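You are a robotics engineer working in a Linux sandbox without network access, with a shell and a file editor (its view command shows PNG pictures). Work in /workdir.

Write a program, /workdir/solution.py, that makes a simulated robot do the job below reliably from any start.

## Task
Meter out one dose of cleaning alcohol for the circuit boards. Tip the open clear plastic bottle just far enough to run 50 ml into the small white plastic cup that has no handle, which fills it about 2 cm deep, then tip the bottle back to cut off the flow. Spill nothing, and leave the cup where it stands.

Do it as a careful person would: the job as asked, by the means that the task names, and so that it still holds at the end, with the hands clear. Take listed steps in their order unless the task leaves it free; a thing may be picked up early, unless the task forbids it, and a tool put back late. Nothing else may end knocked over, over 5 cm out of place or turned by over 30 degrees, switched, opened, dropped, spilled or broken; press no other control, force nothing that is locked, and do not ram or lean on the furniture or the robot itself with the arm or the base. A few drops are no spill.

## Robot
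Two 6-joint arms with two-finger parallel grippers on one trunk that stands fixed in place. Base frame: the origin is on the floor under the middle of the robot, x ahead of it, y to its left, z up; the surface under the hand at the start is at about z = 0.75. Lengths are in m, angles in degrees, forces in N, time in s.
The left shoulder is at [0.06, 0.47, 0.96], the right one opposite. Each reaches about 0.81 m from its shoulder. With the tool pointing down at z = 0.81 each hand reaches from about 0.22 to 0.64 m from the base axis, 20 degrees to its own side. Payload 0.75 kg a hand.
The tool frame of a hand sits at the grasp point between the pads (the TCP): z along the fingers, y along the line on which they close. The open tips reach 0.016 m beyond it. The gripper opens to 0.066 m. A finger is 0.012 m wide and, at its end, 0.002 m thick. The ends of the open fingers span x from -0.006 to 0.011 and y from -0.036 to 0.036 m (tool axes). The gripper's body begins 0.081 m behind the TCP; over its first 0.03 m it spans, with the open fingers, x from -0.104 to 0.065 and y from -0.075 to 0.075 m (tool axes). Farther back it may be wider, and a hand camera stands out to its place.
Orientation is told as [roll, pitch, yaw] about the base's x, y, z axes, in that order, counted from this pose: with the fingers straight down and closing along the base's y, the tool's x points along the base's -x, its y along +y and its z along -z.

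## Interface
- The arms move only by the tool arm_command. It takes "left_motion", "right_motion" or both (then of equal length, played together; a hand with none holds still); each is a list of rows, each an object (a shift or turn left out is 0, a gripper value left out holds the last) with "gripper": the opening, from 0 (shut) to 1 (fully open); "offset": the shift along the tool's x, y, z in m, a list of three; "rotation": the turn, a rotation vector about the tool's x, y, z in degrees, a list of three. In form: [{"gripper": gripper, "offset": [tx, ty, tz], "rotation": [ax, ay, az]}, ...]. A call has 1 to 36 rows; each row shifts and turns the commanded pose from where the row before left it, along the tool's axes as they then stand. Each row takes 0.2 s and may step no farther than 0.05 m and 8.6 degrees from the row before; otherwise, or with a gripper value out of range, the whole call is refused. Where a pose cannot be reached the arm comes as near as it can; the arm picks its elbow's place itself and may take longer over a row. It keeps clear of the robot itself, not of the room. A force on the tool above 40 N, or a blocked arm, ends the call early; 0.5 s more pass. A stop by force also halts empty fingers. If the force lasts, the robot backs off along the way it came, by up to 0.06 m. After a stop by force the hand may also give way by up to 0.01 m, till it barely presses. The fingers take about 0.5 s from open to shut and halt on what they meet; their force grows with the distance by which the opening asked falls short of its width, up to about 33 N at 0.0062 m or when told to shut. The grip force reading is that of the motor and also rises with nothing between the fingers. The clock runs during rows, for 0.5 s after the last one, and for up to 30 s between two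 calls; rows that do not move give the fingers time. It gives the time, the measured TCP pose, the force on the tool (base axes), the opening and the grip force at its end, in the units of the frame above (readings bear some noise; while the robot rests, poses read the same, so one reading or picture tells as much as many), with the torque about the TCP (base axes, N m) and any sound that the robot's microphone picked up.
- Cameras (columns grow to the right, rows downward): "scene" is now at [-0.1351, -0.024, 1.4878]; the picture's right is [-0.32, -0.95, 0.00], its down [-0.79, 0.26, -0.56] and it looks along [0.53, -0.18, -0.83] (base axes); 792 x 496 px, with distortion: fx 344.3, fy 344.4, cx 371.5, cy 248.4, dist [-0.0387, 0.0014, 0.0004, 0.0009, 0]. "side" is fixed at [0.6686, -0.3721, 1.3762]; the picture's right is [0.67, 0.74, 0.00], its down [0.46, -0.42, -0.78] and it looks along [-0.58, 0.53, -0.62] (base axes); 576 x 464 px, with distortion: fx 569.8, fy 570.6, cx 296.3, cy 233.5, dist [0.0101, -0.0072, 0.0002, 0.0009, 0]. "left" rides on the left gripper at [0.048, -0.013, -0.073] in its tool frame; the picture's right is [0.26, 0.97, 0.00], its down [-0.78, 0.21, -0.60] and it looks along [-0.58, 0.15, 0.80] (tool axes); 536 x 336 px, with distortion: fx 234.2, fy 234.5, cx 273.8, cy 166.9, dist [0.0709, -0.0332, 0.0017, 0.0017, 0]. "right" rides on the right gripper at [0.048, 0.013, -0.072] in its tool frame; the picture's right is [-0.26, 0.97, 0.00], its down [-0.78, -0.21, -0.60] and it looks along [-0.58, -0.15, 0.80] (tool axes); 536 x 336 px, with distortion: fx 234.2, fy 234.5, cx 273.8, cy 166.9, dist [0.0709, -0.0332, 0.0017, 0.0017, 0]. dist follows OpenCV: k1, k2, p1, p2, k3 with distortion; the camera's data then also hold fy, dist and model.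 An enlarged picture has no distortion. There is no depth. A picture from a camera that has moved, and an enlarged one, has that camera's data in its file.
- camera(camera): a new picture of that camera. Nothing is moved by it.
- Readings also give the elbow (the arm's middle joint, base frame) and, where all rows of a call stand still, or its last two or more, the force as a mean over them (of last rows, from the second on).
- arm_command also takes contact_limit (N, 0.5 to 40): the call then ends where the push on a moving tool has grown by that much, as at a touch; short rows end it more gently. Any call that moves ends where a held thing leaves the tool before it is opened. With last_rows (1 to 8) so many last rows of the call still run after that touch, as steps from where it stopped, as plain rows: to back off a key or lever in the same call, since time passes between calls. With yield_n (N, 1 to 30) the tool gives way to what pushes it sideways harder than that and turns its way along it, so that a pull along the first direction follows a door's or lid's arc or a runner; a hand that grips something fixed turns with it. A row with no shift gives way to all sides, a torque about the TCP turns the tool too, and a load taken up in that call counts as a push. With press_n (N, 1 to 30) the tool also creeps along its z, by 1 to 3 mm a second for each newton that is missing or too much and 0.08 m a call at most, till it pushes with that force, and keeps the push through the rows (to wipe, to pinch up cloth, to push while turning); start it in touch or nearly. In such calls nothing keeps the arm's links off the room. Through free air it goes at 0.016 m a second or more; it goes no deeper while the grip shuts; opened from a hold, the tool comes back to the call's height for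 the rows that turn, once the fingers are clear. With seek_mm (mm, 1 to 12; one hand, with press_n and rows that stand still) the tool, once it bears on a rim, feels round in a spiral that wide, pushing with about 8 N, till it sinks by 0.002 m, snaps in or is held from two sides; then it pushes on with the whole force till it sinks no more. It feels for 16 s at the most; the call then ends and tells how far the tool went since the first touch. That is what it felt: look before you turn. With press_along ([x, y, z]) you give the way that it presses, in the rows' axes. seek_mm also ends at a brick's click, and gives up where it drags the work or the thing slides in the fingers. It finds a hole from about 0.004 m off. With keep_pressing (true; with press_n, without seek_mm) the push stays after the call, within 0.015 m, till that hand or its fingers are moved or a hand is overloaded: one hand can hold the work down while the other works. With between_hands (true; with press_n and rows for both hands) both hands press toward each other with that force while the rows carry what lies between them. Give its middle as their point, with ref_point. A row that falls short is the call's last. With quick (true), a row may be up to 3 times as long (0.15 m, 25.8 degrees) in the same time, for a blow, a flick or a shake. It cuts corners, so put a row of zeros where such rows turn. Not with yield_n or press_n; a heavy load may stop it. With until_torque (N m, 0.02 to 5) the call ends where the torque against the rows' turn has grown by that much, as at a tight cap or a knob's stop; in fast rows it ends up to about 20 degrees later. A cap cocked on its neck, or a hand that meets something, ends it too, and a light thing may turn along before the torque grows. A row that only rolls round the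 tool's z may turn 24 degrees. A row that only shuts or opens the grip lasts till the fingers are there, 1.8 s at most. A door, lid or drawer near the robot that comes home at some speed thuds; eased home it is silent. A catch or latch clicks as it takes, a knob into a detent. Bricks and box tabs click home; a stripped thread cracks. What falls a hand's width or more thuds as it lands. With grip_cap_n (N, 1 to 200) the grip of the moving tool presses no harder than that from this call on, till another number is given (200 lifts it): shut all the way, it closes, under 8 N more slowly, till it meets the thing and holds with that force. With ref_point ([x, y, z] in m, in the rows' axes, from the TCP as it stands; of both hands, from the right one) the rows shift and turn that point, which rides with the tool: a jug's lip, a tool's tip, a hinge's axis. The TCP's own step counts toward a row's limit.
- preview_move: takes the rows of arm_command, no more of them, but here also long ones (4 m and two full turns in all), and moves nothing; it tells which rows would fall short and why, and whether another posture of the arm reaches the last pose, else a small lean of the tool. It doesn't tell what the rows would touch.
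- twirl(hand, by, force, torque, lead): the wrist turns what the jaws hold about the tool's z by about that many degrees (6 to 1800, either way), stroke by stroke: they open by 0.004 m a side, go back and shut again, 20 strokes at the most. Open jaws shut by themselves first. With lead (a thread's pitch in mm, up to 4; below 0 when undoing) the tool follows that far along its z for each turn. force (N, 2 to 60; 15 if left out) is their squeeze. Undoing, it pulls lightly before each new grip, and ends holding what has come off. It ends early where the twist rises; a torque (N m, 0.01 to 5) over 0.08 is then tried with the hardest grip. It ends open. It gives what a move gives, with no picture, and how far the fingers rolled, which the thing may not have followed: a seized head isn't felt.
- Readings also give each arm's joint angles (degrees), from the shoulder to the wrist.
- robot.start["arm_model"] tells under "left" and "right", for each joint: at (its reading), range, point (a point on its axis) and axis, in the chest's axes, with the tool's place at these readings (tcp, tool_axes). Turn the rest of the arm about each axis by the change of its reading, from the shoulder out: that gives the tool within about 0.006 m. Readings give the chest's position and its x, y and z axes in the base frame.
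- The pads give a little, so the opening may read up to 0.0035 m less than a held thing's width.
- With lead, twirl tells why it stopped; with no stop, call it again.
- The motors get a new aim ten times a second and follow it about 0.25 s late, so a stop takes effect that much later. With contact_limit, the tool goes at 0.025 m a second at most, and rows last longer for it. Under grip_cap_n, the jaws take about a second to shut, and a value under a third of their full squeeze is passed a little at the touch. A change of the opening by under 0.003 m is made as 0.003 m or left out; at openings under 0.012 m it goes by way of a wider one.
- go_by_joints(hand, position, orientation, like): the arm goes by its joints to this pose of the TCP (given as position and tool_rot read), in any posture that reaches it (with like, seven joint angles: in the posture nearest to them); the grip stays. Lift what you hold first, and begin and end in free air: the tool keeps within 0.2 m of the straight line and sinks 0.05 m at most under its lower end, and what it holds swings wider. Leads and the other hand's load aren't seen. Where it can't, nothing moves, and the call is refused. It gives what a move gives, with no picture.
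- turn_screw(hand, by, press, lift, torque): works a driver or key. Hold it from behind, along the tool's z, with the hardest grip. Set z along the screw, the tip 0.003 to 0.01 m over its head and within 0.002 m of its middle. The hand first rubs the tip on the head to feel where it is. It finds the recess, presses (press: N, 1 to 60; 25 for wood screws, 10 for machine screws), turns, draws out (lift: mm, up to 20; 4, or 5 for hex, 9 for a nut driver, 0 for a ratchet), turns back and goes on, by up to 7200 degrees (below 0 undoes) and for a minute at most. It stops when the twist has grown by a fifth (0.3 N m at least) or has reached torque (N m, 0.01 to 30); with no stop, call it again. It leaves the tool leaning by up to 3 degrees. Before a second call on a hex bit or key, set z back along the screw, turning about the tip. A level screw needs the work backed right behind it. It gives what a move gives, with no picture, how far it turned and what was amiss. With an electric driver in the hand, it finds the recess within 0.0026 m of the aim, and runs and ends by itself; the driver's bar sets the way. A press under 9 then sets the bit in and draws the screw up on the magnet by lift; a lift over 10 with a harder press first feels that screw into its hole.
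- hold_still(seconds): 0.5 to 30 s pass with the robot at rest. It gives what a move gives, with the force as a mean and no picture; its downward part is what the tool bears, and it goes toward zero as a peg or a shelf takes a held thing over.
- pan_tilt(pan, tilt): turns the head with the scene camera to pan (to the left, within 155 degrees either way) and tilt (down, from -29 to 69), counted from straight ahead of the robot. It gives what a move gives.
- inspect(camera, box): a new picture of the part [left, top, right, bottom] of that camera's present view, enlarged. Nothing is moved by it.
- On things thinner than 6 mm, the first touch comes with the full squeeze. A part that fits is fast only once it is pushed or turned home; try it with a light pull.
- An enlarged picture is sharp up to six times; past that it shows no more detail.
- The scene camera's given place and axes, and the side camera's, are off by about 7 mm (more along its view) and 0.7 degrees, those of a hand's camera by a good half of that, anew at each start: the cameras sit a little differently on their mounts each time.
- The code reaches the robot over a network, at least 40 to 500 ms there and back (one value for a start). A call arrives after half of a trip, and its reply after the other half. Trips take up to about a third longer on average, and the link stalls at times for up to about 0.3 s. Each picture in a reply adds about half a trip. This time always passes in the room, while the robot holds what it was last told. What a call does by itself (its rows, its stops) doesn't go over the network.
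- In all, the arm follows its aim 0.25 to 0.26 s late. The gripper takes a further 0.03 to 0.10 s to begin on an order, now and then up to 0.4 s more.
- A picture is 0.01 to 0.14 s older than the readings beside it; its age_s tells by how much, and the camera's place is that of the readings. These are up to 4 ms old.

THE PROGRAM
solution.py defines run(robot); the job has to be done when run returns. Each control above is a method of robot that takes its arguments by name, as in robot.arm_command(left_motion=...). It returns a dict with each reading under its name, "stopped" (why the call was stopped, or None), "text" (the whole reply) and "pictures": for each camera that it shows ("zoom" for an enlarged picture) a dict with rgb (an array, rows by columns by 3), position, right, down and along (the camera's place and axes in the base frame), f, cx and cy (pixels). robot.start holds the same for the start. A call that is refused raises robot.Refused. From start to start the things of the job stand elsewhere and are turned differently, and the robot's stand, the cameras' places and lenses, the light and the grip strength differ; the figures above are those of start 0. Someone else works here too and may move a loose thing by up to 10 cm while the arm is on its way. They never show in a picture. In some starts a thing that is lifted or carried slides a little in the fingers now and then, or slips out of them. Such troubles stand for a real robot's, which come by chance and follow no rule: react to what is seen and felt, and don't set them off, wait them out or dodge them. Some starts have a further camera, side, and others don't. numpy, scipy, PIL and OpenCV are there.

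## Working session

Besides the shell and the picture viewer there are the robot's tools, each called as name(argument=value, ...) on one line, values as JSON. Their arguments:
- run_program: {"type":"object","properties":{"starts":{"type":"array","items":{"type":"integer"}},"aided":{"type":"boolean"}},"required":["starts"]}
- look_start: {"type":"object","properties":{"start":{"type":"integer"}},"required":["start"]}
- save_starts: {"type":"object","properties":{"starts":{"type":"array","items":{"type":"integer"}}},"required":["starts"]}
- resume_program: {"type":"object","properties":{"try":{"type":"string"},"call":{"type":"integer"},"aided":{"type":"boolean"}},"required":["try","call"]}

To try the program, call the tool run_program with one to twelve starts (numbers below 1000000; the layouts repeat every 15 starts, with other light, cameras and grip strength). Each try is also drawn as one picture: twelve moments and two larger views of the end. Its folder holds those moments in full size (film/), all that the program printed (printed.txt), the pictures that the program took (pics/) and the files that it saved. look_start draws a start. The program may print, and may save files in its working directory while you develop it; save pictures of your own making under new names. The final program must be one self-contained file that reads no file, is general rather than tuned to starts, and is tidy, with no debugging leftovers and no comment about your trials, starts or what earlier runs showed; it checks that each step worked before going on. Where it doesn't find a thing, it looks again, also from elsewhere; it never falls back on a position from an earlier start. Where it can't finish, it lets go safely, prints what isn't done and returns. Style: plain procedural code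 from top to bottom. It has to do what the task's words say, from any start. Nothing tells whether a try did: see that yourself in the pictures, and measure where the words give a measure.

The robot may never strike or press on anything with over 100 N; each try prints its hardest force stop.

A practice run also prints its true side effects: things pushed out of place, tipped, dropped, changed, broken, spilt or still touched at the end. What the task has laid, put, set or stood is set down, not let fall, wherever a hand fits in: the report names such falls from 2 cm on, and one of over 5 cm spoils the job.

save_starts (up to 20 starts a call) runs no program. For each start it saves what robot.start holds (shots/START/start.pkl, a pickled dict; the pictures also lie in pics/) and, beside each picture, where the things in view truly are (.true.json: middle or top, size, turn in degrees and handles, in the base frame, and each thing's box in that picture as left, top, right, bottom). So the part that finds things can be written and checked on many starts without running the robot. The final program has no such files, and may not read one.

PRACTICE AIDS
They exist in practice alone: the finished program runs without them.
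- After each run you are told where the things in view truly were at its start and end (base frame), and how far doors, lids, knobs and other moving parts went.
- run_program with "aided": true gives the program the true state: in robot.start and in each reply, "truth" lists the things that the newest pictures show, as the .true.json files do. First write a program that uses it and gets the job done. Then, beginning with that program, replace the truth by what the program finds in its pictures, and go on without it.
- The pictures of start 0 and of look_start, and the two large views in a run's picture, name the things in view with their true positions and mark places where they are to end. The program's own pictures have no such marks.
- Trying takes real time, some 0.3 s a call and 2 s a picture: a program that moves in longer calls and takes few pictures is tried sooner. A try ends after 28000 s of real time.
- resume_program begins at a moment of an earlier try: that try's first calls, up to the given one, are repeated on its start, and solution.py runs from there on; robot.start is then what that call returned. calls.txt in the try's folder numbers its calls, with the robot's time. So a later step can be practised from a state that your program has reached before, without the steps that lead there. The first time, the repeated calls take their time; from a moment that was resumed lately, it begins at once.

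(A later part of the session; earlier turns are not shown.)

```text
truly, at the start (base frame, m): alcohol bottle middle [0.438, -0.015, 0.819], turned 4.0 degrees; weighing cup middle [0.446, 0.172, 0.778], turned -93.0 degrees; lid middle [0.4, -0.2, 0.758], turned -90.0 degrees; cell charger middle [0.575, -0.035, 0.764], turned -95.0 degrees; tester bay spring contact middle [0.542, 0.094, 0.772], slid to -0.0 (shut 0.0, open 0.002); steel dish middle [0.582, -0.17, 0.766], turned -90.0 degrees; charger switch middle [0.61, -0.072, 0.774], turned to -0.0 degrees (shut 0.0, open 40.0); test button middle [0.577, 0.061, 0.769], slid to -0.0 (shut 0.0, open 0.003)
truly, at the end (base frame, m): alcohol bottle middle [0.438, -0.017, 0.819], turned 8.0 degrees; weighing cup middle [0.446, 0.172, 0.778], turned -93.0 degrees; lid middle [0.4, -0.2, 0.758], turned -90.0 degrees; pliers middle [0.55, 0.375, 0.758], turned -76.0 degrees; wide clear box lid middle [0.375, 0.731, 0.928], turned -89.0 degrees; circuit board middle [0.555, -0.295, 0.762], turned -86.0 degrees; keypad double zero key middle [0.544, 0.502, 0.77], slid to -0.0 (shut 0.0, open 0.003); keypad dot key middle [0.544, 0.521, 0.77], slid to -0.0 (shut 0.0, open 0.003); keypad ok key middle [0.563, 0.503, 0.77], slid to -0.0 (shut 0.0, open 0.003); keypad three key middle [0.563, 0.522, 0.77], slid to -0.0 (shut 0.0, open 0.003); keypad zero key middle [0.543, 0.55, 0.77], slid to -0.0 (shut 0.0, open 0.003); rechargeable cell middle [0.575, 0.227, 0.761], turned -104.0 degrees; rechargeable cell middle [0.587, 0.25, 0.761], turned -97.0 degrees; keypad equals key middle [0.582, 0.503, 0.77], slid to -0.0 (shut 0.0, open 0.003); brass wool pot middle [0.545, -0.56, 0.768], turned -90.0 degrees;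 keypad six key middle [0.582, 0.522, 0.77], slid to -0.0 (shut 0.0, open 0.003)
truly, parts that move: tester bay spring contact slides from 0 (shut) to 2 (open) mm: -0 at the start, -0 to -0 on the way, -0 at the end; charger switch turns from 0 (shut) to 40 (open) degrees: -0 at the start, -0 to -0 on the way, -0 at the end; test button slides from 0 (shut) to 3 (open) mm: -0 at the start, -0 to -0 on the way, -0 at the end; keypad double zero key slides from 0 (shut) to 3 (open) mm: -0 at the start, -0 to -0 on the way, -0 at the end; keypad dot key slides from 0 (shut) to 3 (open) mm: -0 at the start, -0 to -0 on the way, -0 at the end; keypad ok key slides from 0 (shut) to 3 (open) mm: -0 at the start, -0 to -0 on the way, -0 at the end; keypad three key slides from 0 (shut) to 3 (open) mm: -0 at the start, -0 to -0 on the way, -0 at the end; keypad zero key slides from 0 (shut) to 3 (open) mm: -0 at the start, -0 to -0 on the way, -0 at the end
Starting over: the bottle has slid in the fingers.
Done: the cup holds about 46 ml, and the bottle stands in its place.

start 6005: the program ran to its end; ended at 134 s after 164 calls; force stops 0; side effects: none; picture: runs/030_start6005/film.png
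truly, at the start (base frame, m): alcohol bottle middle [0.473, -0.258, 0.819], turned -40.0 degrees; weighing cup middle [0.312, -0.051, 0.778], turned -167.0 degrees; lid middle [0.4, -0.3, 0.758], turned -90.0 degrees; test button middle [0.577, -0.039, 0.769], slid to -0.0 (shut 0.0, open 0.003); rechargeable cell middle [0.567, 0.073, 0.761], turned -106.0 degrees; cell tester middle [0.582, -0.018, 0.764], turned -81.0 degrees; rechargeable cell middle [0.574, 0.097, 0.761], turned -100.0 degrees; cell charger middle [0.575, -0.135, 0.764], turned -95.0 degrees; rechargeable cell middle [0.575, 0.126, 0.761], turned -104.0 degrees; cell tray middle [0.576, 0.111, 0.755], turned -101.0 degrees; rechargeable cell middle [0.587, 0.149, 0.761], turned -97.0 degrees; charger switch middle [0.61, -0.172, 0.774], turned to -0.0 degrees (shut 0.0, open 40.0); circuit board middle [0.555, -0.395, 0.762], turned -86.0 degrees; steel dish middle [0.582, -0.27, 0.766], turned -90.0 degrees
truly, at the end (base frame, m): alcohol bottle middle [0.475, -0.259, 0.819], turned -40.0 degrees; weighing cup middle [0.312, -0.051, 0.778], turned -167.0 degrees; wide clear box lid middle [0.375, 0.631, 0.928], turned -89.0 degrees; lid middle [0.4, -0.3, 0.758], turned -90.0 degrees; wide clear box middle [0.375, 0.631, 0.85], turned -89.0 degrees; keypad double zero key middle [0.544, 0.402, 0.77], slid to -0.0 (shut 0.0, open 0.003); keypad dot key middle [0.544, 0.421, 0.77], slid to -0.0 (shut 0.0, open 0.003); keypad zero key middle [0.544, 0.45, 0.77], slid to -0.0 (shut 0.0, open 0.003); circuit board middle [0.555, -0.395, 0.762], turned -86.0 degrees; keypad ok key middle [0.563, 0.403, 0.77], slid to -0.0 (shut 0.0, open 0.003); pliers middle [0.55, 0.275, 0.758], turned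 -76.0 degrees; keypad three key middle [0.563, 0.422, 0.77], slid to -0.0 (shut 0.0, open 0.003); forward arrow key middle [0.543, 0.483, 0.77], slid to -0.0 (shut 0.0, open 0.003); keypad two key middle [0.563, 0.441, 0.77], slid to -0.0 (shut 0.0, open 0.003); keypad one key middle [0.562, 0.46, 0.77], slid to -0.0 (shut 0.0, open 0.003); down arrow key middle [0.543, 0.502, 0.77], slid to -0.0 (shut 0.0, open 0.003)
truly, parts that move: test button slides from 0 (shut) to 3 (open) mm: -0 at the start, -0 to -0 on the way, -0 at the end; charger switch turns from 0 (shut) to 40 (open) degrees: -0 at the start, -0 to -0 on the way, -0 at the end; keypad double zero key slides from 0 (shut) to 3 (open) mm: -0 at the start, -0 to -0 on the way, -0 at the end; keypad dot key slides from 0 (shut) to 3 (open) mm: -0 at the start, -0 to -0 on the way, -0 at the end; keypad ok key slides from 0 (shut) to 3 (open) mm: -0 at the start, -0 to -0 on the way, -0 at the end; keypad three key slides from 0 (shut) to 3 (open) mm: -0 at the start, -0 to -0 on the way, -0 at the end; down arrow key slides from 0 (shut) to 3 (open) mm: -0 at the start, -0 to -0 on the way, -0 at the end; back arrow key slides from 0 (shut) to 3 (open) mm: -0 at the start, -0 to -0 on the way, -0 at the end
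Done: the cup holds about 51 ml, and the bottle stands in its place.

start 6011: the program ran to its end; ended at 46 s after 26 calls; force stops 0; side effects: none; picture: runs/030_start6011/film.png
truly, at the start (base frame, m): alcohol bottle middle [0.451, -0.111, 0.819], turned -171.0 degrees; weighing cup middle [0.408, 0.027, 0.778], turned 112.0 degrees; lid middle [0.4, -0.25, 0.758], turned -90.0 degrees; rechargeable cell middle [0.567, 0.123, 0.761], turned -106.0 degrees; test button middle [0.577, 0.011, 0.769], slid to -0.0 (shut 0.0, open 0.003); rechargeable cell middle [0.574, 0.147, 0.761], turned -100.0 degrees; cell tester middle [0.582, 0.032, 0.764], turned -81.0 degrees; rechargeable cell middle [0.575, 0.176, 0.761], turned -104.0 degrees; cell tray middle [0.576, 0.161, 0.755], turned -101.0 degrees; rechargeable cell middle [0.587, 0.199, 0.761], turned -97.0 degrees; cell charger middle [0.575, -0.085, 0.764], turned -95.0 degrees; steel dish middle [0.582, -0.22, 0.766], turned -90.0 degrees; charger switch middle [0.61, -0.122, 0.774], turned to -0.0 degrees (shut 0.0, open 40.0); pliers middle [0.55, 0.325, 0.758], turned -76.0 degrees; circuit board middle [0.555, -0.345, 0.762], turned -86.0 degrees; mug middle [0.66, 0.3, 0.797], turned -50.0 degrees
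truly, at the end (base frame, m): alcohol bottle middle [0.451, -0.111, 0.819], turned -171.0 degrees; weighing cup middle [0.408, 0.027, 0.778], turned 112.0 degrees; lid middle [0.4, -0.25, 0.758], turned -90.0 degrees; wide clear box lid middle [0.375, 0.681, 0.928], turned -89.0 degrees; pliers middle [0.55, 0.325, 0.758], turned -76.0 degrees; circuit board middle [0.555, -0.345, 0.762], turned -86.0 degrees; keypad double zero key middle [0.544, 0.452, 0.77], slid to -0.0 (shut 0.0, open 0.003); keypad dot key middle [0.544, 0.471, 0.77], slid to -0.0 (shut 0.0, open 0.003); keypad ok key middle [0.563, 0.453, 0.77], slid to -0.0 (shut 0.0, open 0.003); keypad zero key middle [0.544, 0.5, 0.77], slid to -0.0 (shut 0.0, open 0.003); keypad three key middle [0.563, 0.472, 0.77], slid to -0.0 (shut 0.0, open 0.003); keypad two key middle [0.563, 0.491, 0.77], slid to -0.0 (shut 0.0, open 0.003); wide clear box middle [0.375, 0.681, 0.85], turned -89.0 degrees; keypad equals key middle [0.582, 0.453, 0.77], slid to -0.0 (shut 0.0, open 0.003); forward arrow key middle [0.543, 0.533, 0.77], slid to -0.0 (shut 0.0, open 0.003); keypad one key middle [0.562, 0.51, 0.77], slid to -0.0 (shut 0.0, open 0.003)
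truly, parts that move: test button slides from 0 (shut) to 3 (open) mm: -0 at the start, -0 to -0 on the way, -0 at the end; charger switch turns from 0 (shut) to 40 (open) degrees: -0 at the start, -0 to -0 on the way, -0 at the end; keypad double zero key slides from 0 (shut) to 3 (open) mm: -0 at the start, -0 to -0 on the way, -0 at the end; keypad dot key slides from 0 (shut) to 3 (open) mm: -0 at the start, -0 to -0 on the way, -0 at the end; keypad ok key slides from 0 (shut) to 3 (open) mm: -0 at the start, -0 to -0 on the way, -0 at the end; keypad zero key slides from 0 (shut) to 3 (open) mm: -0 at the start, -0 to -0 on the way, -0 at the end; keypad three key slides from 0 (shut) to 3 (open) mm: -0 at the start, -0 to -0 on the way, -0 at the end; keypad two key slides from 0 (shut) to 3 (open) mm: -0 at the start, -0 to -0 on the way, -0 at the end
Not finished: no hand can reach where it has to. The cup holds about 0 of 50 ml.

start 6013: the program ran to its end; ended at 178 s after 165 calls; force stops 0; side effects: none; picture: runs/030_start6013/film.png
truly, at the start (base frame, m): alcohol bottle middle [0.477, -0.215, 0.819], turned 158.0 degrees; weighing cup middle [0.307, 0.006, 0.778], turned 90.0 degrees; rechargeable cell middle [0.567, 0.123, 0.761], turned -106.0 degrees; test button middle [0.577, 0.011, 0.769], slid to -0.0 (shut 0.0, open 0.003); cell tester middle [0.582, 0.032, 0.764], turned -81.0 degrees; rechargeable cell middle [0.574, 0.147, 0.761], turned -100.0 degrees; second charger bay spring contact middle [0.535, -0.108, 0.772], slid to -0.0 (shut 0.0, open 0.002); rechargeable cell middle [0.575, 0.177, 0.761], turned -104.0 degrees; cell tray middle [0.576, 0.162, 0.755], turned -101.0 degrees; lid middle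 [0.4, -0.25, 0.758], turned -90.0 degrees; rechargeable cell middle [0.587, 0.2, 0.761], turned -97.0 degrees; cell charger middle [0.575, -0.085, 0.764], turned -95.0 degrees; charger switch middle [0.61, -0.122, 0.774], turned to -0.0 degrees (shut 0.0, open 40.0); circuit board middle [0.555, -0.345, 0.762], turned -86.0 degrees; pliers middle [0.55, 0.325, 0.758], turned -76.0 degrees; steel dish middle [0.582, -0.22, 0.766], turned -90.0 degrees
truly, at the end (base frame, m): alcohol bottle middle [0.48, -0.216, 0.819], turned 158.0 degrees; weighing cup middle [0.307, 0.006, 0.778], turned 90.0 degrees; lid middle [0.4, -0.25, 0.758], turned -90.0 degrees; wide clear box lid middle [0.375, 0.681, 0.928], turned -89.0 degrees; pliers middle [0.55, 0.325, 0.758], turned -76.0 degrees; keypad double zero key middle [0.544, 0.452, 0.77], slid to -0.0 (shut 0.0, open 0.003); circuit board middle [0.555, -0.345, 0.762], turned -86.0 degrees; keypad dot key middle [0.544, 0.471, 0.77], slid to -0.0 (shut 0.0, open 0.003); keypad ok key middle [0.563, 0.453, 0.77], slid to -0.0 (shut 0.0, open 0.003); keypad zero key middle [0.543, 0.5, 0.77], slid to -0.0 (shut 0.0, open 0.003); keypad three key middle [0.563, 0.472, 0.77], slid to -0.0 (shut 0.0, open 0.003); wide clear box middle [0.374, 0.681, 0.85], turned -89.0 degrees; keypad two key middle [0.563, 0.491, 0.77], slid to -0.0 (shut 0.0, open 0.003); keypad equals key middle [0.582, 0.453, 0.77], slid to -0.0 (shut 0.0, open 0.003); keypad one key middle [0.562, 0.51, 0.77], slid to -0.0 (shut 0.0, open 0.003); keypad six key middle [0.582, 0.472, 0.77], slid to -0.0 (shut 0.0, open 0.003)
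truly, parts that move: test button slides from 0 (shut) to 3 (open) mm: -0 at the start, -0 to -0 on the way, -0 at the end; second charger bay spring contact slides from 0 (shut) to 2 (open) mm: -0 at the start, -0 to -0 on the way, -0 at the end; charger switch turns from 0 (shut) to 40 (open) degrees: -0 at the start, -0 to -0 on the way, -0 at the end; keypad double zero key slides from 0 (shut) to 3 (open) mm: -0 at the start, -0 to -0 on the way, -0 at the end; keypad dot key slides from 0 (shut) to 3 (open) mm: -0 at the start, -0 to -0 on the way, -0 at the end; keypad ok key slides from 0 (shut) to 3 (open) mm: -0 at the start, -0 to -0 on the way, -0 at the end; keypad three key slides from 0 (shut) to 3 (open) mm: -0 at the start, -0 to -0 on the way, -0 at the end; keypad equals key slides from 0 (shut) to 3 (open) mm: -0 at the start, -0 to -0 on the way, -0 at the end
Done: the cup holds about 52 ml, and the bottle stands in its place.

start 6002: the program ran to its end; ended at 120 s after 150 calls; force stops 0; side effects: none; picture: runs/030_start6002/film.png
truly, at the start (base frame, m): alcohol bottle middle [0.447, -0.116, 0.819], turned 52.0 degrees; weighing cup middle [0.285, 0.119, 0.778], turned 157.0 degrees; lid middle [0.4, -0.2, 0.758], turned -90.0 degrees; rechargeable cell middle [0.567, 0.173, 0.761], turned -106.0 degrees; rechargeable cell middle [0.574, 0.197, 0.761], turned -100.0 degrees; rechargeable cell middle [0.575, 0.226, 0.761], turned -104.0 degrees; cell tray middle [0.576, 0.211, 0.755], turned -101.0 degrees; rechargeable cell middle [0.587, 0.249, 0.761], turned -97.0 degrees; test button middle [0.577, 0.061, 0.769], slid to -0.0 (shut 0.0, open 0.003); cell tester middle [0.582, 0.082, 0.764], turned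 -81.0 degrees; pliers middle [0.55, 0.375, 0.758], turned -76.0 degrees; steel dish middle [0.582, -0.17, 0.766], turned -90.0 degrees; cell charger middle [0.575, -0.035, 0.764], turned -95.0 degrees; charger switch middle [0.61, -0.072, 0.774], turned to -0.0 degrees (shut 0.0, open 40.0); mug middle [0.66, 0.35, 0.797], turned -50.0 degrees; circuit board middle [0.555, -0.295, 0.762], turned -86.0 degrees
truly, at the end (base frame, m): alcohol bottle middle [0.446, -0.118, 0.819], turned 41.0 degrees; weighing cup middle [0.285, 0.119, 0.778], turned 157.0 degrees; lid middle [0.4, -0.2, 0.758], turned -90.0 degrees; pliers middle [0.55, 0.375, 0.758], turned -76.0 degrees; circuit board middle [0.555, -0.295, 0.762], turned -86.0 degrees; wide clear box lid middle [0.375, 0.731, 0.928], turned -89.0 degrees; keypad double zero key middle [0.544, 0.502, 0.77], slid to -0.0 (shut 0.0, open 0.003); keypad ok key middle [0.563, 0.503, 0.77], slid to -0.0 (shut 0.0, open 0.003); keypad zero key middle [0.544, 0.55, 0.77], slid to -0.0 (shut 0.0, open 0.003); rechargeable cell middle [0.575, 0.226, 0.761], turned -104.0 degrees; rechargeable cell middle [0.587, 0.249, 0.761], turned -97.0 degrees; keypad equals key middle [0.582, 0.503, 0.77], slid to -0.0 (shut 0.0, open 0.003); brass wool pot middle [0.545, -0.56, 0.768], turned -90.0 degrees; rechargeable cell middle [0.574, 0.197, 0.761], turned -100.0 degrees; keypad six key middle [0.582, 0.522, 0.77], slid to -0.0 (shut 0.0, open 0.003); cell tray middle [0.576, 0.211, 0.755], turned -101.0 degrees
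truly, parts that move: test button slides from 0 (shut) to 3 (open) mm: -0 at the start, -0 to -0 on the way, -0 at the end; charger switch turns from 0 (shut) to 40 (open) degrees: -0 at the start, -0 to -0 on the way, -0 at the end; keypad double zero key slides from 0 (shut) to 3 (open) mm: -0 at the start, -0 to -0 on the way, -0 at the end; keypad dot key slides from 0 (shut) to 3 (open) mm: -0 at the start, -0 to -0 on the way, -0 at the end; keypad ok key slides from 0 (shut) to 3 (open) mm: -0 at the start, -0 to -0 on the way, -0 at the end; keypad three key slides from 0 (shut) to 3 (open) mm: -0 at the start, -0 to -0 on the way, -0 at the end; keypad zero key slides from 0 (shut) to 3 (open) mm: -0 at the start, -0 to -0 on the way, -0 at the end; keypad equals key slides from 0 (shut) to 3 (open) mm: -0 at the start, -0 to -0 on the way, -0 at the end
Done: the cup holds about 55 ml, and the bottle stands in its place.
```

```bash
cd /workdir; md5sum solution.py; wc -l src/*.py solution.py; ls runs | tail -15; cat runs/030_start6011/printed.txt; cat runs/030_start6011/calls.txt | cut -c1-200
```

```text
22665a5f40a5693fc93c537c579c5b46  solution.py
   196 src/a_head.py
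   261 src/b_vis.py
   243 src/c_plan.py
   207 src/d_steps.py
    69 src/dbg.py
   215 src/e_pour.py
    92 src/f_run.py
    15 src/x_grip.py
    33 src/y_empty.py
    17 src/z_move.py
  1214 solution.py
  2562 total
027_start5014
028_start5014
029_start5014
030_start6000
030_start6002
030_start6003
030_start6004
030_start6005
030_start6007
030_start6010
030_start6011
030_start6012
030_start6013
030_start7009
030_start8014
Not finished: no hand can reach where it has to. The cup holds about 0 of 50 ml.
1 4.4 s arm_command
2 4.5 s camera
3 7.7 s arm_command
4 7.8 s camera
5 9.4 s pan_tilt
6 9.5 s camera
7 10.3 s inspect
8 11.0 s inspect
9 11.2 s inspect
10 11.5 s inspect
11 11.8 s inspect
12 13.3 s pan_tilt
13 13.4 s camera
14 14.1 s inspect
15 14.3 s inspect
16 14.6 s inspect
17 14.8 s inspect
18 18.6 s arm_command
19 18.7 s camera
20 19.3 s inspect
21 19.5 s inspect
22 19.8 s inspect
23 23.5 s arm_command
24 24.3 s camera
25 34.7 s camera
26 46.0 s camera
```

```bash
cd /workdir/src; cat a_head.py c_plan.py f_run.py
```

```text
"""Meter one dose of alcohol from the open bottle into the white cup.

One hand grips the bottle and tips it about its lip. The camera of the other
hand watches where the lip is and how high the liquid stands in the cup.
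Lengths are in m, angles in degrees, volumes in ml. A pose is (position, axes).
`bot` holds the robot and what is known so far; `plan` holds one attempt at the job.
"""
import cv2
import numpy as np
from scipy.ndimage import gaussian_filter, gaussian_filter1d, map_coordinates, maximum_filter1d
from scipy.optimize import least_squares
from scipy.signal import find_peaks
from scipy.spatial.transform import Rotation

DOSE, DOSE_SLACK = 50.0, 4.0
TABLE = 0.75
UP = np.array([0.0, 0.0, 1.0])
OTHER = {"left": "right", "right": "left"}
SIDE = {"left": 1, "right": -1}

# The cup: a cone. Radii and heights over its foot.
CUP_FOOT_R, CUP_RIM_R, CUP_H = 0.0302, 0.040, 0.0548
CUP_FLOOR_R, CUP_FLOOR_Z, CUP_MOUTH_R = 0.0272, 0.0028, 0.0367

# The bottle: a label with a blue stripe at its top, and a blue ring on the neck.
BOTTLE_R, BOTTLE_H, MOUTH_R = 0.0283, 0.138, 0.012
LABEL_Z, STRIPE_Z = 0.0278, (0.0759, 0.0831)
RING_R, RING_Z, RING_TUBE = 0.0132, 0.1207, 0.0014

# The grip: its height on the bottle, the hand's pitch, where the bottle's axis
# crosses the pads (tool frame), and the squeeze in N.
GRIP_Z, GRIP_PITCH, GRIP_POINT, GRIP_FORCE = 0.053, 25.0, np.array([0.004, 0.0, 0.004]), 30.0
# How far back the hand begins its approach, and how high it carries the bottle:
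# so high that the fingers can't snag the neck of a bottle that has slipped to the table.
STANDOFF, CARRY = 0.09, 0.125
# The share of a thing's edges that a picture must bear out.
SURE = 0.45


class Trouble(Exception):
    """A step did not work."""


class Awkward(Trouble):
    """A step did not work, but may work with more of the arm's reach to spare."""


# ---------------------------------------------------------------- geometry

def unit(v):
    return v / np.linalg.norm(v, axis=-1, keepdims=True)


def rx(angle):
    c, s = np.cos(np.radians(angle)), np.sin(np.radians(angle))
    return np.array([[1, 0, 0], [0, c, -s], [0, s, c]])


def ry(angle):
    c, s = np.cos(np.radians(angle)), np.sin(np.radians(angle))
    return np.array([[c, 0, s], [0, 1, 0], [-s, 0, c]])


def rz(angle):
    c, s = np.cos(np.radians(angle)), np.sin(np.radians(angle))
    return np.array([[c, -s, 0], [s, c, 0], [0, 0, 1]])


def turn_by(vector):
    return Rotation.from_rotvec(vector, degrees=True).as_matrix()


def turn_of(matrix):
    return Rotation.from_matrix(matrix).as_rotvec(degrees=True)


def angle_between(a, b):
    return np.degrees(np.arccos(np.clip(a @ b, -1, 1)))


def turn_onto(a, b):
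    """The least rotation that takes the direction a to b."""
    normal = np.cross(a, b)
    return turn_by(normal / (np.linalg.norm(normal) + 1e-12) * angle_between(a, b))


def aim(azimuth, pitch):
    """Tool axes with the fingers along that azimuth, pitched down, closing level."""
    return rz(azimuth) @ ry(pitch + 90)


def line(start, end, step, turn):
    """Poses (position, axes) in even steps from after start up to end."""
    shift, spin = end[0] - start[0], turn_of(start[1].T @ end[1])
    count = int(max(np.linalg.norm(shift) / step, np.linalg.norm(spin) / turn)) + 1
    return [(start[0] + shift * k / count, start[1] @ turn_by(spin * k / count))
            for k in range(1, count + 1)]


# ---------------------------------------------------------------- the arms

def arm_sizes(start, hand):
    model = start["arm_model"][hand]
    points = np.array(model["point"])
    upper = points[3] - points[1]
    return {"shoulder": points[1] + start["chest position"],
            "upper": np.linalg.norm(upper),
            "fore": np.linalg.norm(points[5] - points[3]),
            "hand": np.linalg.norm(model["tcp"] - points[5]),
            "raise": model["at"][1] + np.degrees(np.arcsin(unit(upper)[2])),
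            "most lift": model["range"][1][1]}


def links(arm, joints):
    """The elbow, the wrist and the tool's pose at these six joint angles."""
    swing, lift, bend, roll, flex, spin = joints
    elbow = arm["shoulder"] + (rz(swing) @ ry(lift - arm["raise"]))[:, 0] * arm["upper"]
    fore = rz(swing) @ ry(lift + bend - 90)
    wrist = elbow + fore[:, 0] * arm["fore"]
    axes = fore @ rx(roll) @ ry(flex) @ rx(spin) @ ry(90)
    return elbow, wrist, (wrist + axes[:, 2] * arm["hand"], axes)


def joints_for(arm, pose):
    """Joint angles for a tool pose (elbow up, wrist flexed forward), and the reach to spare."""
    a, b = arm["upper"], arm["fore"]
    reach = pose[0] - pose[1][:, 2] * arm["hand"] - arm["shoulder"]
    length = np.linalg.norm(reach)
    swing = np.degrees(np.arctan2(reach[1], reach[0]))
    rise = np.degrees(np.arcsin(reach[2] / length))
    at_shoulder, at_wrist = np.degrees(np.arccos(np.clip(
        [(a * a + length ** 2 - b * b) / (2 * a * length),
         (b * b + length ** 2 - a * a) / (2 * b * length)], -1, 1)))
    lift, slope = arm["raise"] - rise - at_shoulder, at_wrist - rise
    m = (rz(swing) @ ry(slope)).T @ pose[1] @ ry(-90)
    roll, flex, spin = np.degrees([np.arctan2(m[1, 0], -m[2, 0]), np.arccos(np.clip(m[0, 0], -1, 1)),
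                                   np.arctan2(m[0, 1], m[0, 2])])
    # The upper arm can be lowered only so far, which shortens the reach to low places.
    kink = np.radians(max(arm["raise"] - arm["most lift"] - rise, 0))
    spare = b - np.hypot(length - a * np.cos(kink), a * np.sin(kink))
    return np.array([swing, lift, slope + 90 - lift, roll, flex, spin]), spare


def sweep(arm, start, end, step):
    """Poses after start up to end, with each joint turning evenly, by step at most."""
    first, last = joints_for(arm, start)[0], joints_for(arm, end)[0]
    count = int(np.max(np.abs(last - first) / [0.5, 0.5, 0.5, 1, 1, 1]) / step) + 1
    return [links(arm, first + (last - first) * k / count)[2] for k in range(1, count + 1)]


def park_pose(hand):
    """High and to the side, out of the scene camera's way."""
    return np.array([0.30, 0.36 * SIDE[hand], TABLE + 0.31]), aim(-25 * SIDE[hand], 90)


def pose_of(reply, hand):
    axes = Rotation.from_euler("xyz", reply[hand + "_tool_rot"], degrees=True).as_matrix()
    return np.array(reply[hand + "_position"]), axes @ ry(180)


def play(bot, hand, poses, gripper=None, **options):
    """Command these poses, one a row unless that is too long a step. bot["goal"] follows the commands."""
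    way = [bot["goal"][hand]]
    for pose in poses:
        way += line(way[-1], pose, 0.04, 8.0)
    rows = [{"offset": ((after[0] - position) @ axes).tolist(), "rotation": turn_of(axes.T @ after[1]).tolist()}
            for (position, axes), after in zip(way, way[1:])]
    if gripper is not None:
        rows[0]["gripper"] = gripper
    for first in range(0, len(rows), 36):
        reply = bot["robot"].arm_command(**{hand + "_motion": rows[first:first + 36]}, **options)
        bot["read"] = {each: pose_of(reply, each) for each in OTHER}
        bot["gap"][hand] = reply[hand + "_finger_gap"]
        if reply["stopped"]:
            bot["goal"] = dict(bot["read"])
            raise Trouble(f"the {hand} arm was stopped ({reply['stopped']})")
        bot["goal"][hand] = way[min(first + 36, len(rows))]


def move(bot, hand, pose, step=0.02, turn=5.0):
    play(bot, hand, line(bot["goal"][hand], pose, step, turn))


def swing_to(bot, hand, pose):
    """Take an empty hand a long way through free air, and check that it got there."""
    play(bot, hand, sweep(bot["arm"][hand], bot["goal"][hand], pose, 5.0))
    if np.linalg.norm(bot["read"][hand][0] - pose[0]) > 0.05:
        raise Awkward(f"the {hand} hand did not get where it was sent")


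def steer(bot, hand, pose, step=0.01, turn=2.0):
    """Move by the difference between the pose that is read and this one, which makes up for sag."""
    now, goal = bot["read"][hand], bot["goal"][hand]
    move(bot, hand, (goal[0] + pose[0] - now[0], pose[1] @ now[1].T @ goal[1]), step, turn)


# ---------------------------------------------------------------- planning

# Balls (x, y, z, radius in the tool frame) that cover a hand with its fingers and camera.
HAND_BALLS = np.array([[0, 0.036, 0, 0.016], [0, -0.036, 0, 0.016],
                       [0.003, 0.046, -0.045, 0.024], [0.003, -0.046, -0.045, 0.024],
                       [0, 0.045, -0.097, 0.033], [0, -0.045, -0.097, 0.033],
                       [-0.076, 0, -0.098, 0.035], [0.042, 0, -0.092, 0.025],
                       [0, 0, -0.145, 0.04], [0, 0, -0.2, 0.045]])
# Balls (height, radius) along the bottle, and the front edge and top of the robot's own deck.
BOTTLE_BALLS = np.array([[0.018, 0.031], [0.05, 0.03], [0.08, 0.03], [0.112, 0.017], [0.13, 0.014]])
DECK_X, DECK_Z = 0.18, 0.82
# A hand's camera in the tool frame (its y goes with the hand's side).
CAMERA_AT = np.array([0.048, -0.013, -0.072])
# A plan with this much room everywhere is as good as any; with less than the least it is not used.
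AMPLE_ROOM, LEAST_ROOM = 0.03, 0.002
# The middle of the strip of table in which the arms work best.
WORK_X = 0.36
# The arms keep this much farther from each other.
ARM_GAP = 0.03


def level_grip():
    """The bottle's foot and axis in the tool frame when it is gripped as intended."""
    axis = aim(0, GRIP_PITCH)[2]
    return GRIP_POINT - GRIP_Z * axis, axis


def hold_pose(held, foot, axes):
    """The tool pose that gives a bottle, which sits in the hand as `held`, this foot and these axes."""
    tool = axes @ aim(0, GRIP_PITCH) @ turn_onto(held[1], level_grip()[1])
    return foot - tool @ held[0], tool


def backed_off(pose, distance, rise=0.0):
    return pose[0] - distance * pose[1][:, 2] + rise * UP, pose[1]


def hover_pose(bottle, azimuth):
    """Above and behind the bottle, with the bottle in the hand camera's view."""
    return bottle + rz(azimuth) @ [-0.12, 0, 0.2], aim(azimuth, 60)


def lip_place(plan, tilt):
    """Where the lip belongs at that tilt: high enough for the foot, and short of the cup's middle."""
    foot_room = np.interp(tilt, [0, 45, 70], [CARRY, 0.05, 0.03])
    height = foot_room + BOTTLE_H * np.cos(np.radians(tilt)) + (BOTTLE_R - MOUTH_R) * np.sin(np.radians(tilt))
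    short = np.interp(tilt, [0, 45, 60], [0.085, 0.03, 0.012])
    return plan["cup"] + max(height, CUP_H + 0.024) * UP - short * rz(plan["toward"])[:, 0]


def tipped(plan, tilt):
    """The foot and the axes of the bottle when it is tipped that far toward the cup."""
    axes = rz(plan["toward"]) @ ry(tilt)
    return lip_place(plan, tilt) - axes @ [MOUTH_R, 0, BOTTLE_H], axes @ rz(-plan["twist"])


def bottle_balls(foot, axis):
    return np.c_[foot + BOTTLE_BALLS[:, :1] * axis, BOTTLE_BALLS[:, 1]]


def arm_room(arm, pose, plan):
    """Balls that cover the arm in this pose, and the room it has in its joints and to what is around."""
    joints, spare = joints_for(arm, pose)
    roll, flex, spin = joints[3:]
    elbow, wrist, _ = links(arm, joints)
    centres = np.vstack([pose[0] + HAND_BALLS[:, :3] @ pose[1].T, np.linspace(wrist, elbow, 7)[1:],
                         np.linspace(elbow, arm["shoulder"], 6)[1:3]])
    radii = np.r_[HAND_BALLS[:, 3], [0.042] * 8]
    x, y, z = centres.T
    # Small things may lie beyond the bottle and the cup, and tall ones well away from them.
    far, left, _ = np.maximum(plan["bottle"], plan["cup"])
    right = min(plan["bottle"][1], plan["cup"][1])
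    ground = TABLE + np.maximum.reduce([np.interp(x - far, [0.02, 0.05, 0.13, 0.2], [0.008, 0.03, 0.04, 0.11]),
                                        np.interp(np.maximum(y - left, right - y), [0.2, 0.28], [0, 0.17])])
    deck = np.hypot(np.maximum(x - DECK_X, 0), np.maximum(z - DECK_Z, 0))
    cup = np.hypot(np.maximum(np.hypot(x - plan["cup"][0], y - plan["cup"][1]) - CUP_RIM_R, 0),
                   np.maximum(z - TABLE - CUP_H, 0))
    post = np.hypot(*(centres - arm["shoulder"])[:, :2].T)[:len(HAND_BALLS)].min() - 0.15
    degrees = min(172 - abs(roll), flex - 8, 124 - flex, 172 - abs(spin))
    room = min(spare - plan["spare"], degrees / 400, post, (np.minimum.reduce([z - ground, deck, cup]) - radii).min())
    return np.c_[centres, radii], room


def ball_gap(some, others):
    distances = np.linalg.norm(some[:, None, :3] - others[None, :, :3], axis=2)
    return (distances - some[:, None, 3] - others[None, :, 3]).min()


def sight_gap(eye, targets, balls):
    """How far the lines from the eye to the targets pass clear of the balls."""
    rays = targets - eye
    share = np.clip((balls[:, :3] - eye) @ rays.T / (rays ** 2).sum(1), 0, 1)
    nearest = eye + share[..., None] * rays
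    return (np.linalg.norm(nearest - balls[:, None, :3], axis=2) - balls[:, None, 3]).min()


def path_room(arm, poses, plan, other=None):
    """The least room along poses, also to the balls of the other arm; none if the wrist would flip over."""
    joints = np.array([joints_for(arm, pose)[0] for pose in poses])
    if np.abs(np.diff(joints, axis=0)).max(initial=0) > 70:
        return -1.0
    rooms = [arm_room(arm, pose, plan) for pose in poses]
    return min(room if other is None else min(room, ball_gap(balls, other) - ARM_GAP) for balls, room in rooms)


def tipping_room(arm, plan, held, tilts=range(0, 101, 10)):
    return path_room(arm, [hold_pose(held, *tipped(plan, tilt)) for tilt in tilts], plan)


def round_cup(cup, start, end, step, turn):
    """Poses from after start up to end that take the bottle round the cup rather than over it."""
    position, axes = min(line(start, end, 0.01, 90), key=lambda pose: np.linalg.norm((pose[0] - cup)[:2]))
    if np.linalg.norm((position - cup)[:2]) > CUP_RIM_R + BOTTLE_R:
        return line(start, end, step, turn)
    across = 0.1 * unit(np.cross(end[0] - start[0], UP))
    x, y, _ = min(cup + across, cup - across, key=lambda spot: abs(spot[0] - WORK_X))
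    via = (np.array([x, y, position[2]]), axes)
    return line(start, via, step, turn) + line(via, end, step, turn)


def carry_room(arm, places, azimuth, end, other):
    lifted = hold_pose(level_grip(), places["bottle"] + CARRY * UP, rz(azimuth))
    return path_room(arm, [lifted] + round_cup(places["cup"], lifted, end, 0.04, 10), places, other)


def pour_merit(room, plan):
    """Room is good; a long carry is bad, and so is a bottle held toward the table's edge or over what lies beyond."""
    near, far = sorted([plan["bottle"][0], plan["cup"][0]])
    foot = tipped(plan, 0)[0]
    astray = max(near - 0.03 - foot[0], tipped(plan, 75)[0][0] - far, 0)
    return 1.5 * min(room, AMPLE_ROOM) - 0.08 * np.linalg.norm((foot - plan["bottle"])[:2]) - 0.3 * astray


def parked_balls(arms, hand, places):
    return arm_room(arms[hand], park_pose(hand), places)[0]


def grasp_options(arms, hand, places):
    """(room, azimuth) of the sides from which this hand can take the bottle, best first."""
    options, parked = [], parked_balls(arms, OTHER[hand], places)
    for azimuth in range(-170, 180, 10):
        hover = hover_pose(places["bottle"], azimuth)
        grip = hold_pose(level_grip(), places["bottle"], rz(azimuth))
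        way = [hover] + line(hover, backed_off(grip, STANDOFF), 0.04, 10) + [grip, backed_off(grip, 0, CARRY)]
        options.append((path_room(arms[hand], way, places, parked), azimuth))
    return sorted((option for option in options if option[0] > LEAST_ROOM), reverse=True)


def pour_options(arm, places):
    """(merit, plan) of the ways in which this arm can tip the bottle over the cup, best first."""
    options = []
    for toward in range(-180, 180, 15):
        for twist in range(-60, 61, 15):
            plan = dict(places, toward=toward, twist=twist, spare=2 * places["spare"])
            foot = tipped(plan, 75)[0]
            room = min(foot[0] - BOTTLE_R - DECK_X, max(places["bottle"][0], places["cup"][0]) + 0.08 - foot[0])
            if room > LEAST_ROOM and tipping_room(arm, plan, level_grip(), [100]) > LEAST_ROOM:
                options.append((min(room, tipping_room(arm, plan, level_grip())), plan))
    return sorted(((pour_merit(room, plan), plan) for room, plan in options if room > LEAST_ROOM),
                  key=lambda option: -option[0])


def watch_centre(plan):
    return plan["cup"] + (CUP_H + 0.008) * UP - 0.022 * rz(plan["toward"])[:, 0]


def best_watch(arms, hand, plan):
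    """(merit, pose) of the best place for the other hand's camera to see the lip and the cup's inner wall."""
    watcher, bodies, plan = OTHER[hand], {}, dict(plan, spare=0.0)
    for tilt in (0, 30, 60, 80, 98):
        foot, axes = tipped(plan, tilt)
        bodies[tilt] = (arm_room(arms[hand], hold_pose(level_grip(), foot, axes), plan)[0],
                        bottle_balls(foot, axes[:, 2]))
    everything = np.vstack([balls for pair in bodies.values() for balls in pair])
    lens, options = CAMERA_AT * [1, SIDE[watcher], 1], []
    for azimuth in range(-180, 180, 15):
        wall = plan["cup"] + 0.03 * around(azimuth - 35, azimuth + 35, 3)[0] + 0.02 * UP
        for slope, distance, lean in ((50, 0.27, 20), (50, 0.27, 38), (47, 0.33, 16), (43, 0.39, 14)):
            axes = aim(azimuth, slope + lean)
            eye = watch_centre(plan) - distance * axes @ unit(ry(-lean)[:, 2] - [0, lens[1] / 0.096, 0])
            pose = (eye - axes @ lens, axes)
            if joints_for(arms[watcher], pose)[1] < LEAST_ROOM:
                continue
            room = path_room(arms[watcher], [pose], plan, everything)
            sight = min([sight_gap(eye, wall, np.vstack(bodies[tilt])) for tilt in (80, 98)]
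                        + [sight_gap(eye, bodies[tilt][1][3:, :3], bodies[tilt][0]) - 0.02 for tilt in (60, 80, 98)])
            if room > LEAST_ROOM and sight > -0.01:
                options.append((min(room, AMPLE_ROOM) + min(sight, 0.012) - 0.05 * distance, pose))
    for merit, pose in sorted(options, key=lambda option: -option[0])[:4]:
        way = sweep(arms[watcher], park_pose(watcher), pose, 10.0)
        if path_room(arms[watcher], way, plan, np.vstack(bodies[0])) > LEAST_ROOM:
            return merit, pose
    return -np.inf, None


def plan_pour(arms, places):
    """Choose the hand, the side it grips from, the way it pours, and where the other hand watches from."""
    best, best_merit = None, -np.inf
    for hand in ("right", "left"):
        grasps, parked = grasp_options(arms, hand, places)[:6], parked_balls(arms, OTHER[hand], places)
        for tip_merit, plan in pour_options(arms[hand], places)[:30] if grasps else []:
            watch_merit, watch = best_watch(arms, hand, plan)
            ready = hold_pose(level_grip(), *tipped(plan, 0))
            for grasp_room, azimuth in grasps:
                merit = watch_merit + tip_merit + min(grasp_room, AMPLE_ROOM)
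                if merit <= best_merit:
                    break
                if carry_room(arms[hand], places, azimuth, ready, parked) > LEAST_ROOM:
                    best, best_merit = dict(plan, hand=hand, azimuth=azimuth, watch=watch), merit
    return best


def plan_carry(arms, places, target):
    """Choose the hand and the side from which it can take the bottle and stand it at target."""
    if np.linalg.norm(target - places["cup"]) < CUP_RIM_R + BOTTLE_R + 0.02:
        return None
    best, best_room = None, LEAST_ROOM
    for hand in OTHER:
        there = {azimuth: room for room, azimuth in grasp_options(arms, hand, dict(places, bottle=target))}
        for room, azimuth in grasp_options(arms, hand, places):
            end = hold_pose(level_grip(), target + CARRY * UP, rz(azimuth))
            room = min(room, there.get(azimuth, 0.0),
                       carry_room(arms[hand], places, azimuth, end, parked_balls(arms, OTHER[hand], places)))
            if room > best_room:
                best, best_room = dict(places, hand=hand, azimuth=azimuth, target=target), room
    return best


def plan_relay(arms, places, picture):
    """Plan to stand the bottle on a bare spot, near where it is, from which it can be poured."""
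    images, options = channels(picture, 1.0), []
    for spot in grid((0.06, 0.03), (0.18, 0.03), (0, 1)) + [WORK_X, 0, TABLE]:
        patch = project(picture, spot + grid((0.045, 0.005), (0.045, 0.005), (0, 1)))
        clutter = sum(np.ptp(sample(image, patch)) for image in images)
        if np.linalg.norm(spot - places["cup"]) > 0.16 and np.linalg.norm(spot - places["bottle"]) > 0.08:
            options.append((np.linalg.norm(spot - places["bottle"]) + 0.2 * clutter, spot))
    for _, spot in sorted(options, key=lambda option: option[0])[:12]:
        plan = plan_carry(arms, places, spot)
        if plan and plan_pour(arms, dict(places, bottle=spot, spare=1.3 * places["spare"])):
            return plan
    return None


# ---------------------------------------------------------------- the job

def serve(bot, plan):
    """Bring the bottle, which is in the hand, to the cup and pour the dose."""
    carry(bot, plan, hold_pose(plan["held"], *tipped(plan, 0)))
    check_seat(bot, plan)
    watch = post_watcher(bot, plan)
    check_reach(bot, plan)
    line_up(bot, plan, watch)
    pour(bot, plan, watch)


def tidy_up(bot, plan):
    """From wherever the work ended: the bottle upright and set down, both hands parked."""
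    hand = plan["hand"]
    for _ in range(5):
        try:
            if plan["tilt"] > 0:
                tip(bot, plan, 0, 3.0)
            if "watch" in plan:
                swing_to(bot, OTHER[hand], park_pose(OTHER[hand]))
            if plan["stage"] == "holding":
                play(bot, hand, [bot["goal"][hand]])
                if holds_bottle(bot, hand):
                    put_back(bot, plan)
                else:
                    let_go(bot, plan)
            if plan["stage"] == "near":
                withdraw(bot, plan)
            swing_to(bot, hand, park_pose(hand))
            return
        except (Trouble, bot["robot"].Refused) as trouble:
            print(f"While tidying up: {trouble}.")
    raise Trouble("the hands could not be brought clear")


def attempt(bot, plan):
    """Take the bottle, pour from it or move it as the plan says, and tidy up."""
    plan.update(stage="clear", tilt=0.0, shift=np.zeros(3), turn=np.zeros(3))
    try:
        close_in(bot, plan)
        pick_up(bot, plan)
        if "target" in plan:
            foot, axis = plan["home"]
            plan.update(home=(foot + plan["target"] - plan["bottle"], axis), bottle=plan["target"])
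            bot["displaced"] = True
        else:
            serve(bot, plan)
    except (Trouble, bot["robot"].Refused) as trouble:
        print(f"Starting over: {trouble}.")
        if isinstance(trouble, Awkward):
            bot["spare"] = min(bot["spare"] + 0.005, 0.03)
    tidy_up(bot, plan)


def next_plan(bot, bottle, cup):
    """The plan for what is still to do, with as much of the arms' reach to spare as is wanted or can be had."""
    for share in (1.0, 0.55, 0.15):
        places = {"bottle": bottle, "cup": cup, "spare": share * bot["spare"]}
        if bot["poured"] < DOSE - DOSE_SLACK:
            plan = plan_pour(bot["arm"], places) or plan_relay(bot["arm"], places, take(bot, "scene"))
        else:
            plan = plan_carry(bot["arm"], places, bot["origin"])
        if plan:
            return plan
    raise Trouble("no hand can reach where it has to")


def run(robot):
    """Look, plan and try, until the dose is in the cup and the bottle stands in its place."""
    start = robot.start
    bot = {"robot": robot, "mount": {}, "gap": {}, "spare": 0.016, "displaced": False,
           "poured": 0.0, "risen": 0.0, "cut": 0.0,
           "arm": {hand: arm_sizes(start, hand) for hand in OTHER},
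           "read": {hand: pose_of(start, hand) for hand in OTHER},
           "goal": {hand: pose_of(start, hand) for hand in OTHER}}
    try:
        for hand in OTHER:
            swing_to(bot, hand, park_pose(hand))
            bot["mount"][hand] = camera_mount(start, hand, take(bot, hand))
        for _ in range(14):
            bottle, cup = find_things(bot)
            # The bottle belongs where it stands, unless the robot itself has left it elsewhere.
            if not bot["displaced"]:
                bot["origin"] = bottle
            if bot["poured"] >= DOSE - DOSE_SLACK and np.linalg.norm(bottle - bot["origin"]) < 0.035:
                print(f"Done: the cup holds about {bot['poured']:.0f} ml, and the bottle stands in its place.")
                return
            attempt(bot, next_plan(bot, bottle, cup))
        raise Trouble("too many attempts went wrong")
    except (Trouble, robot.Refused) as trouble:
        print(f"Not finished: {trouble}. The cup holds about {bot['poured']:.0f} of {DOSE:.0f} ml.")
```

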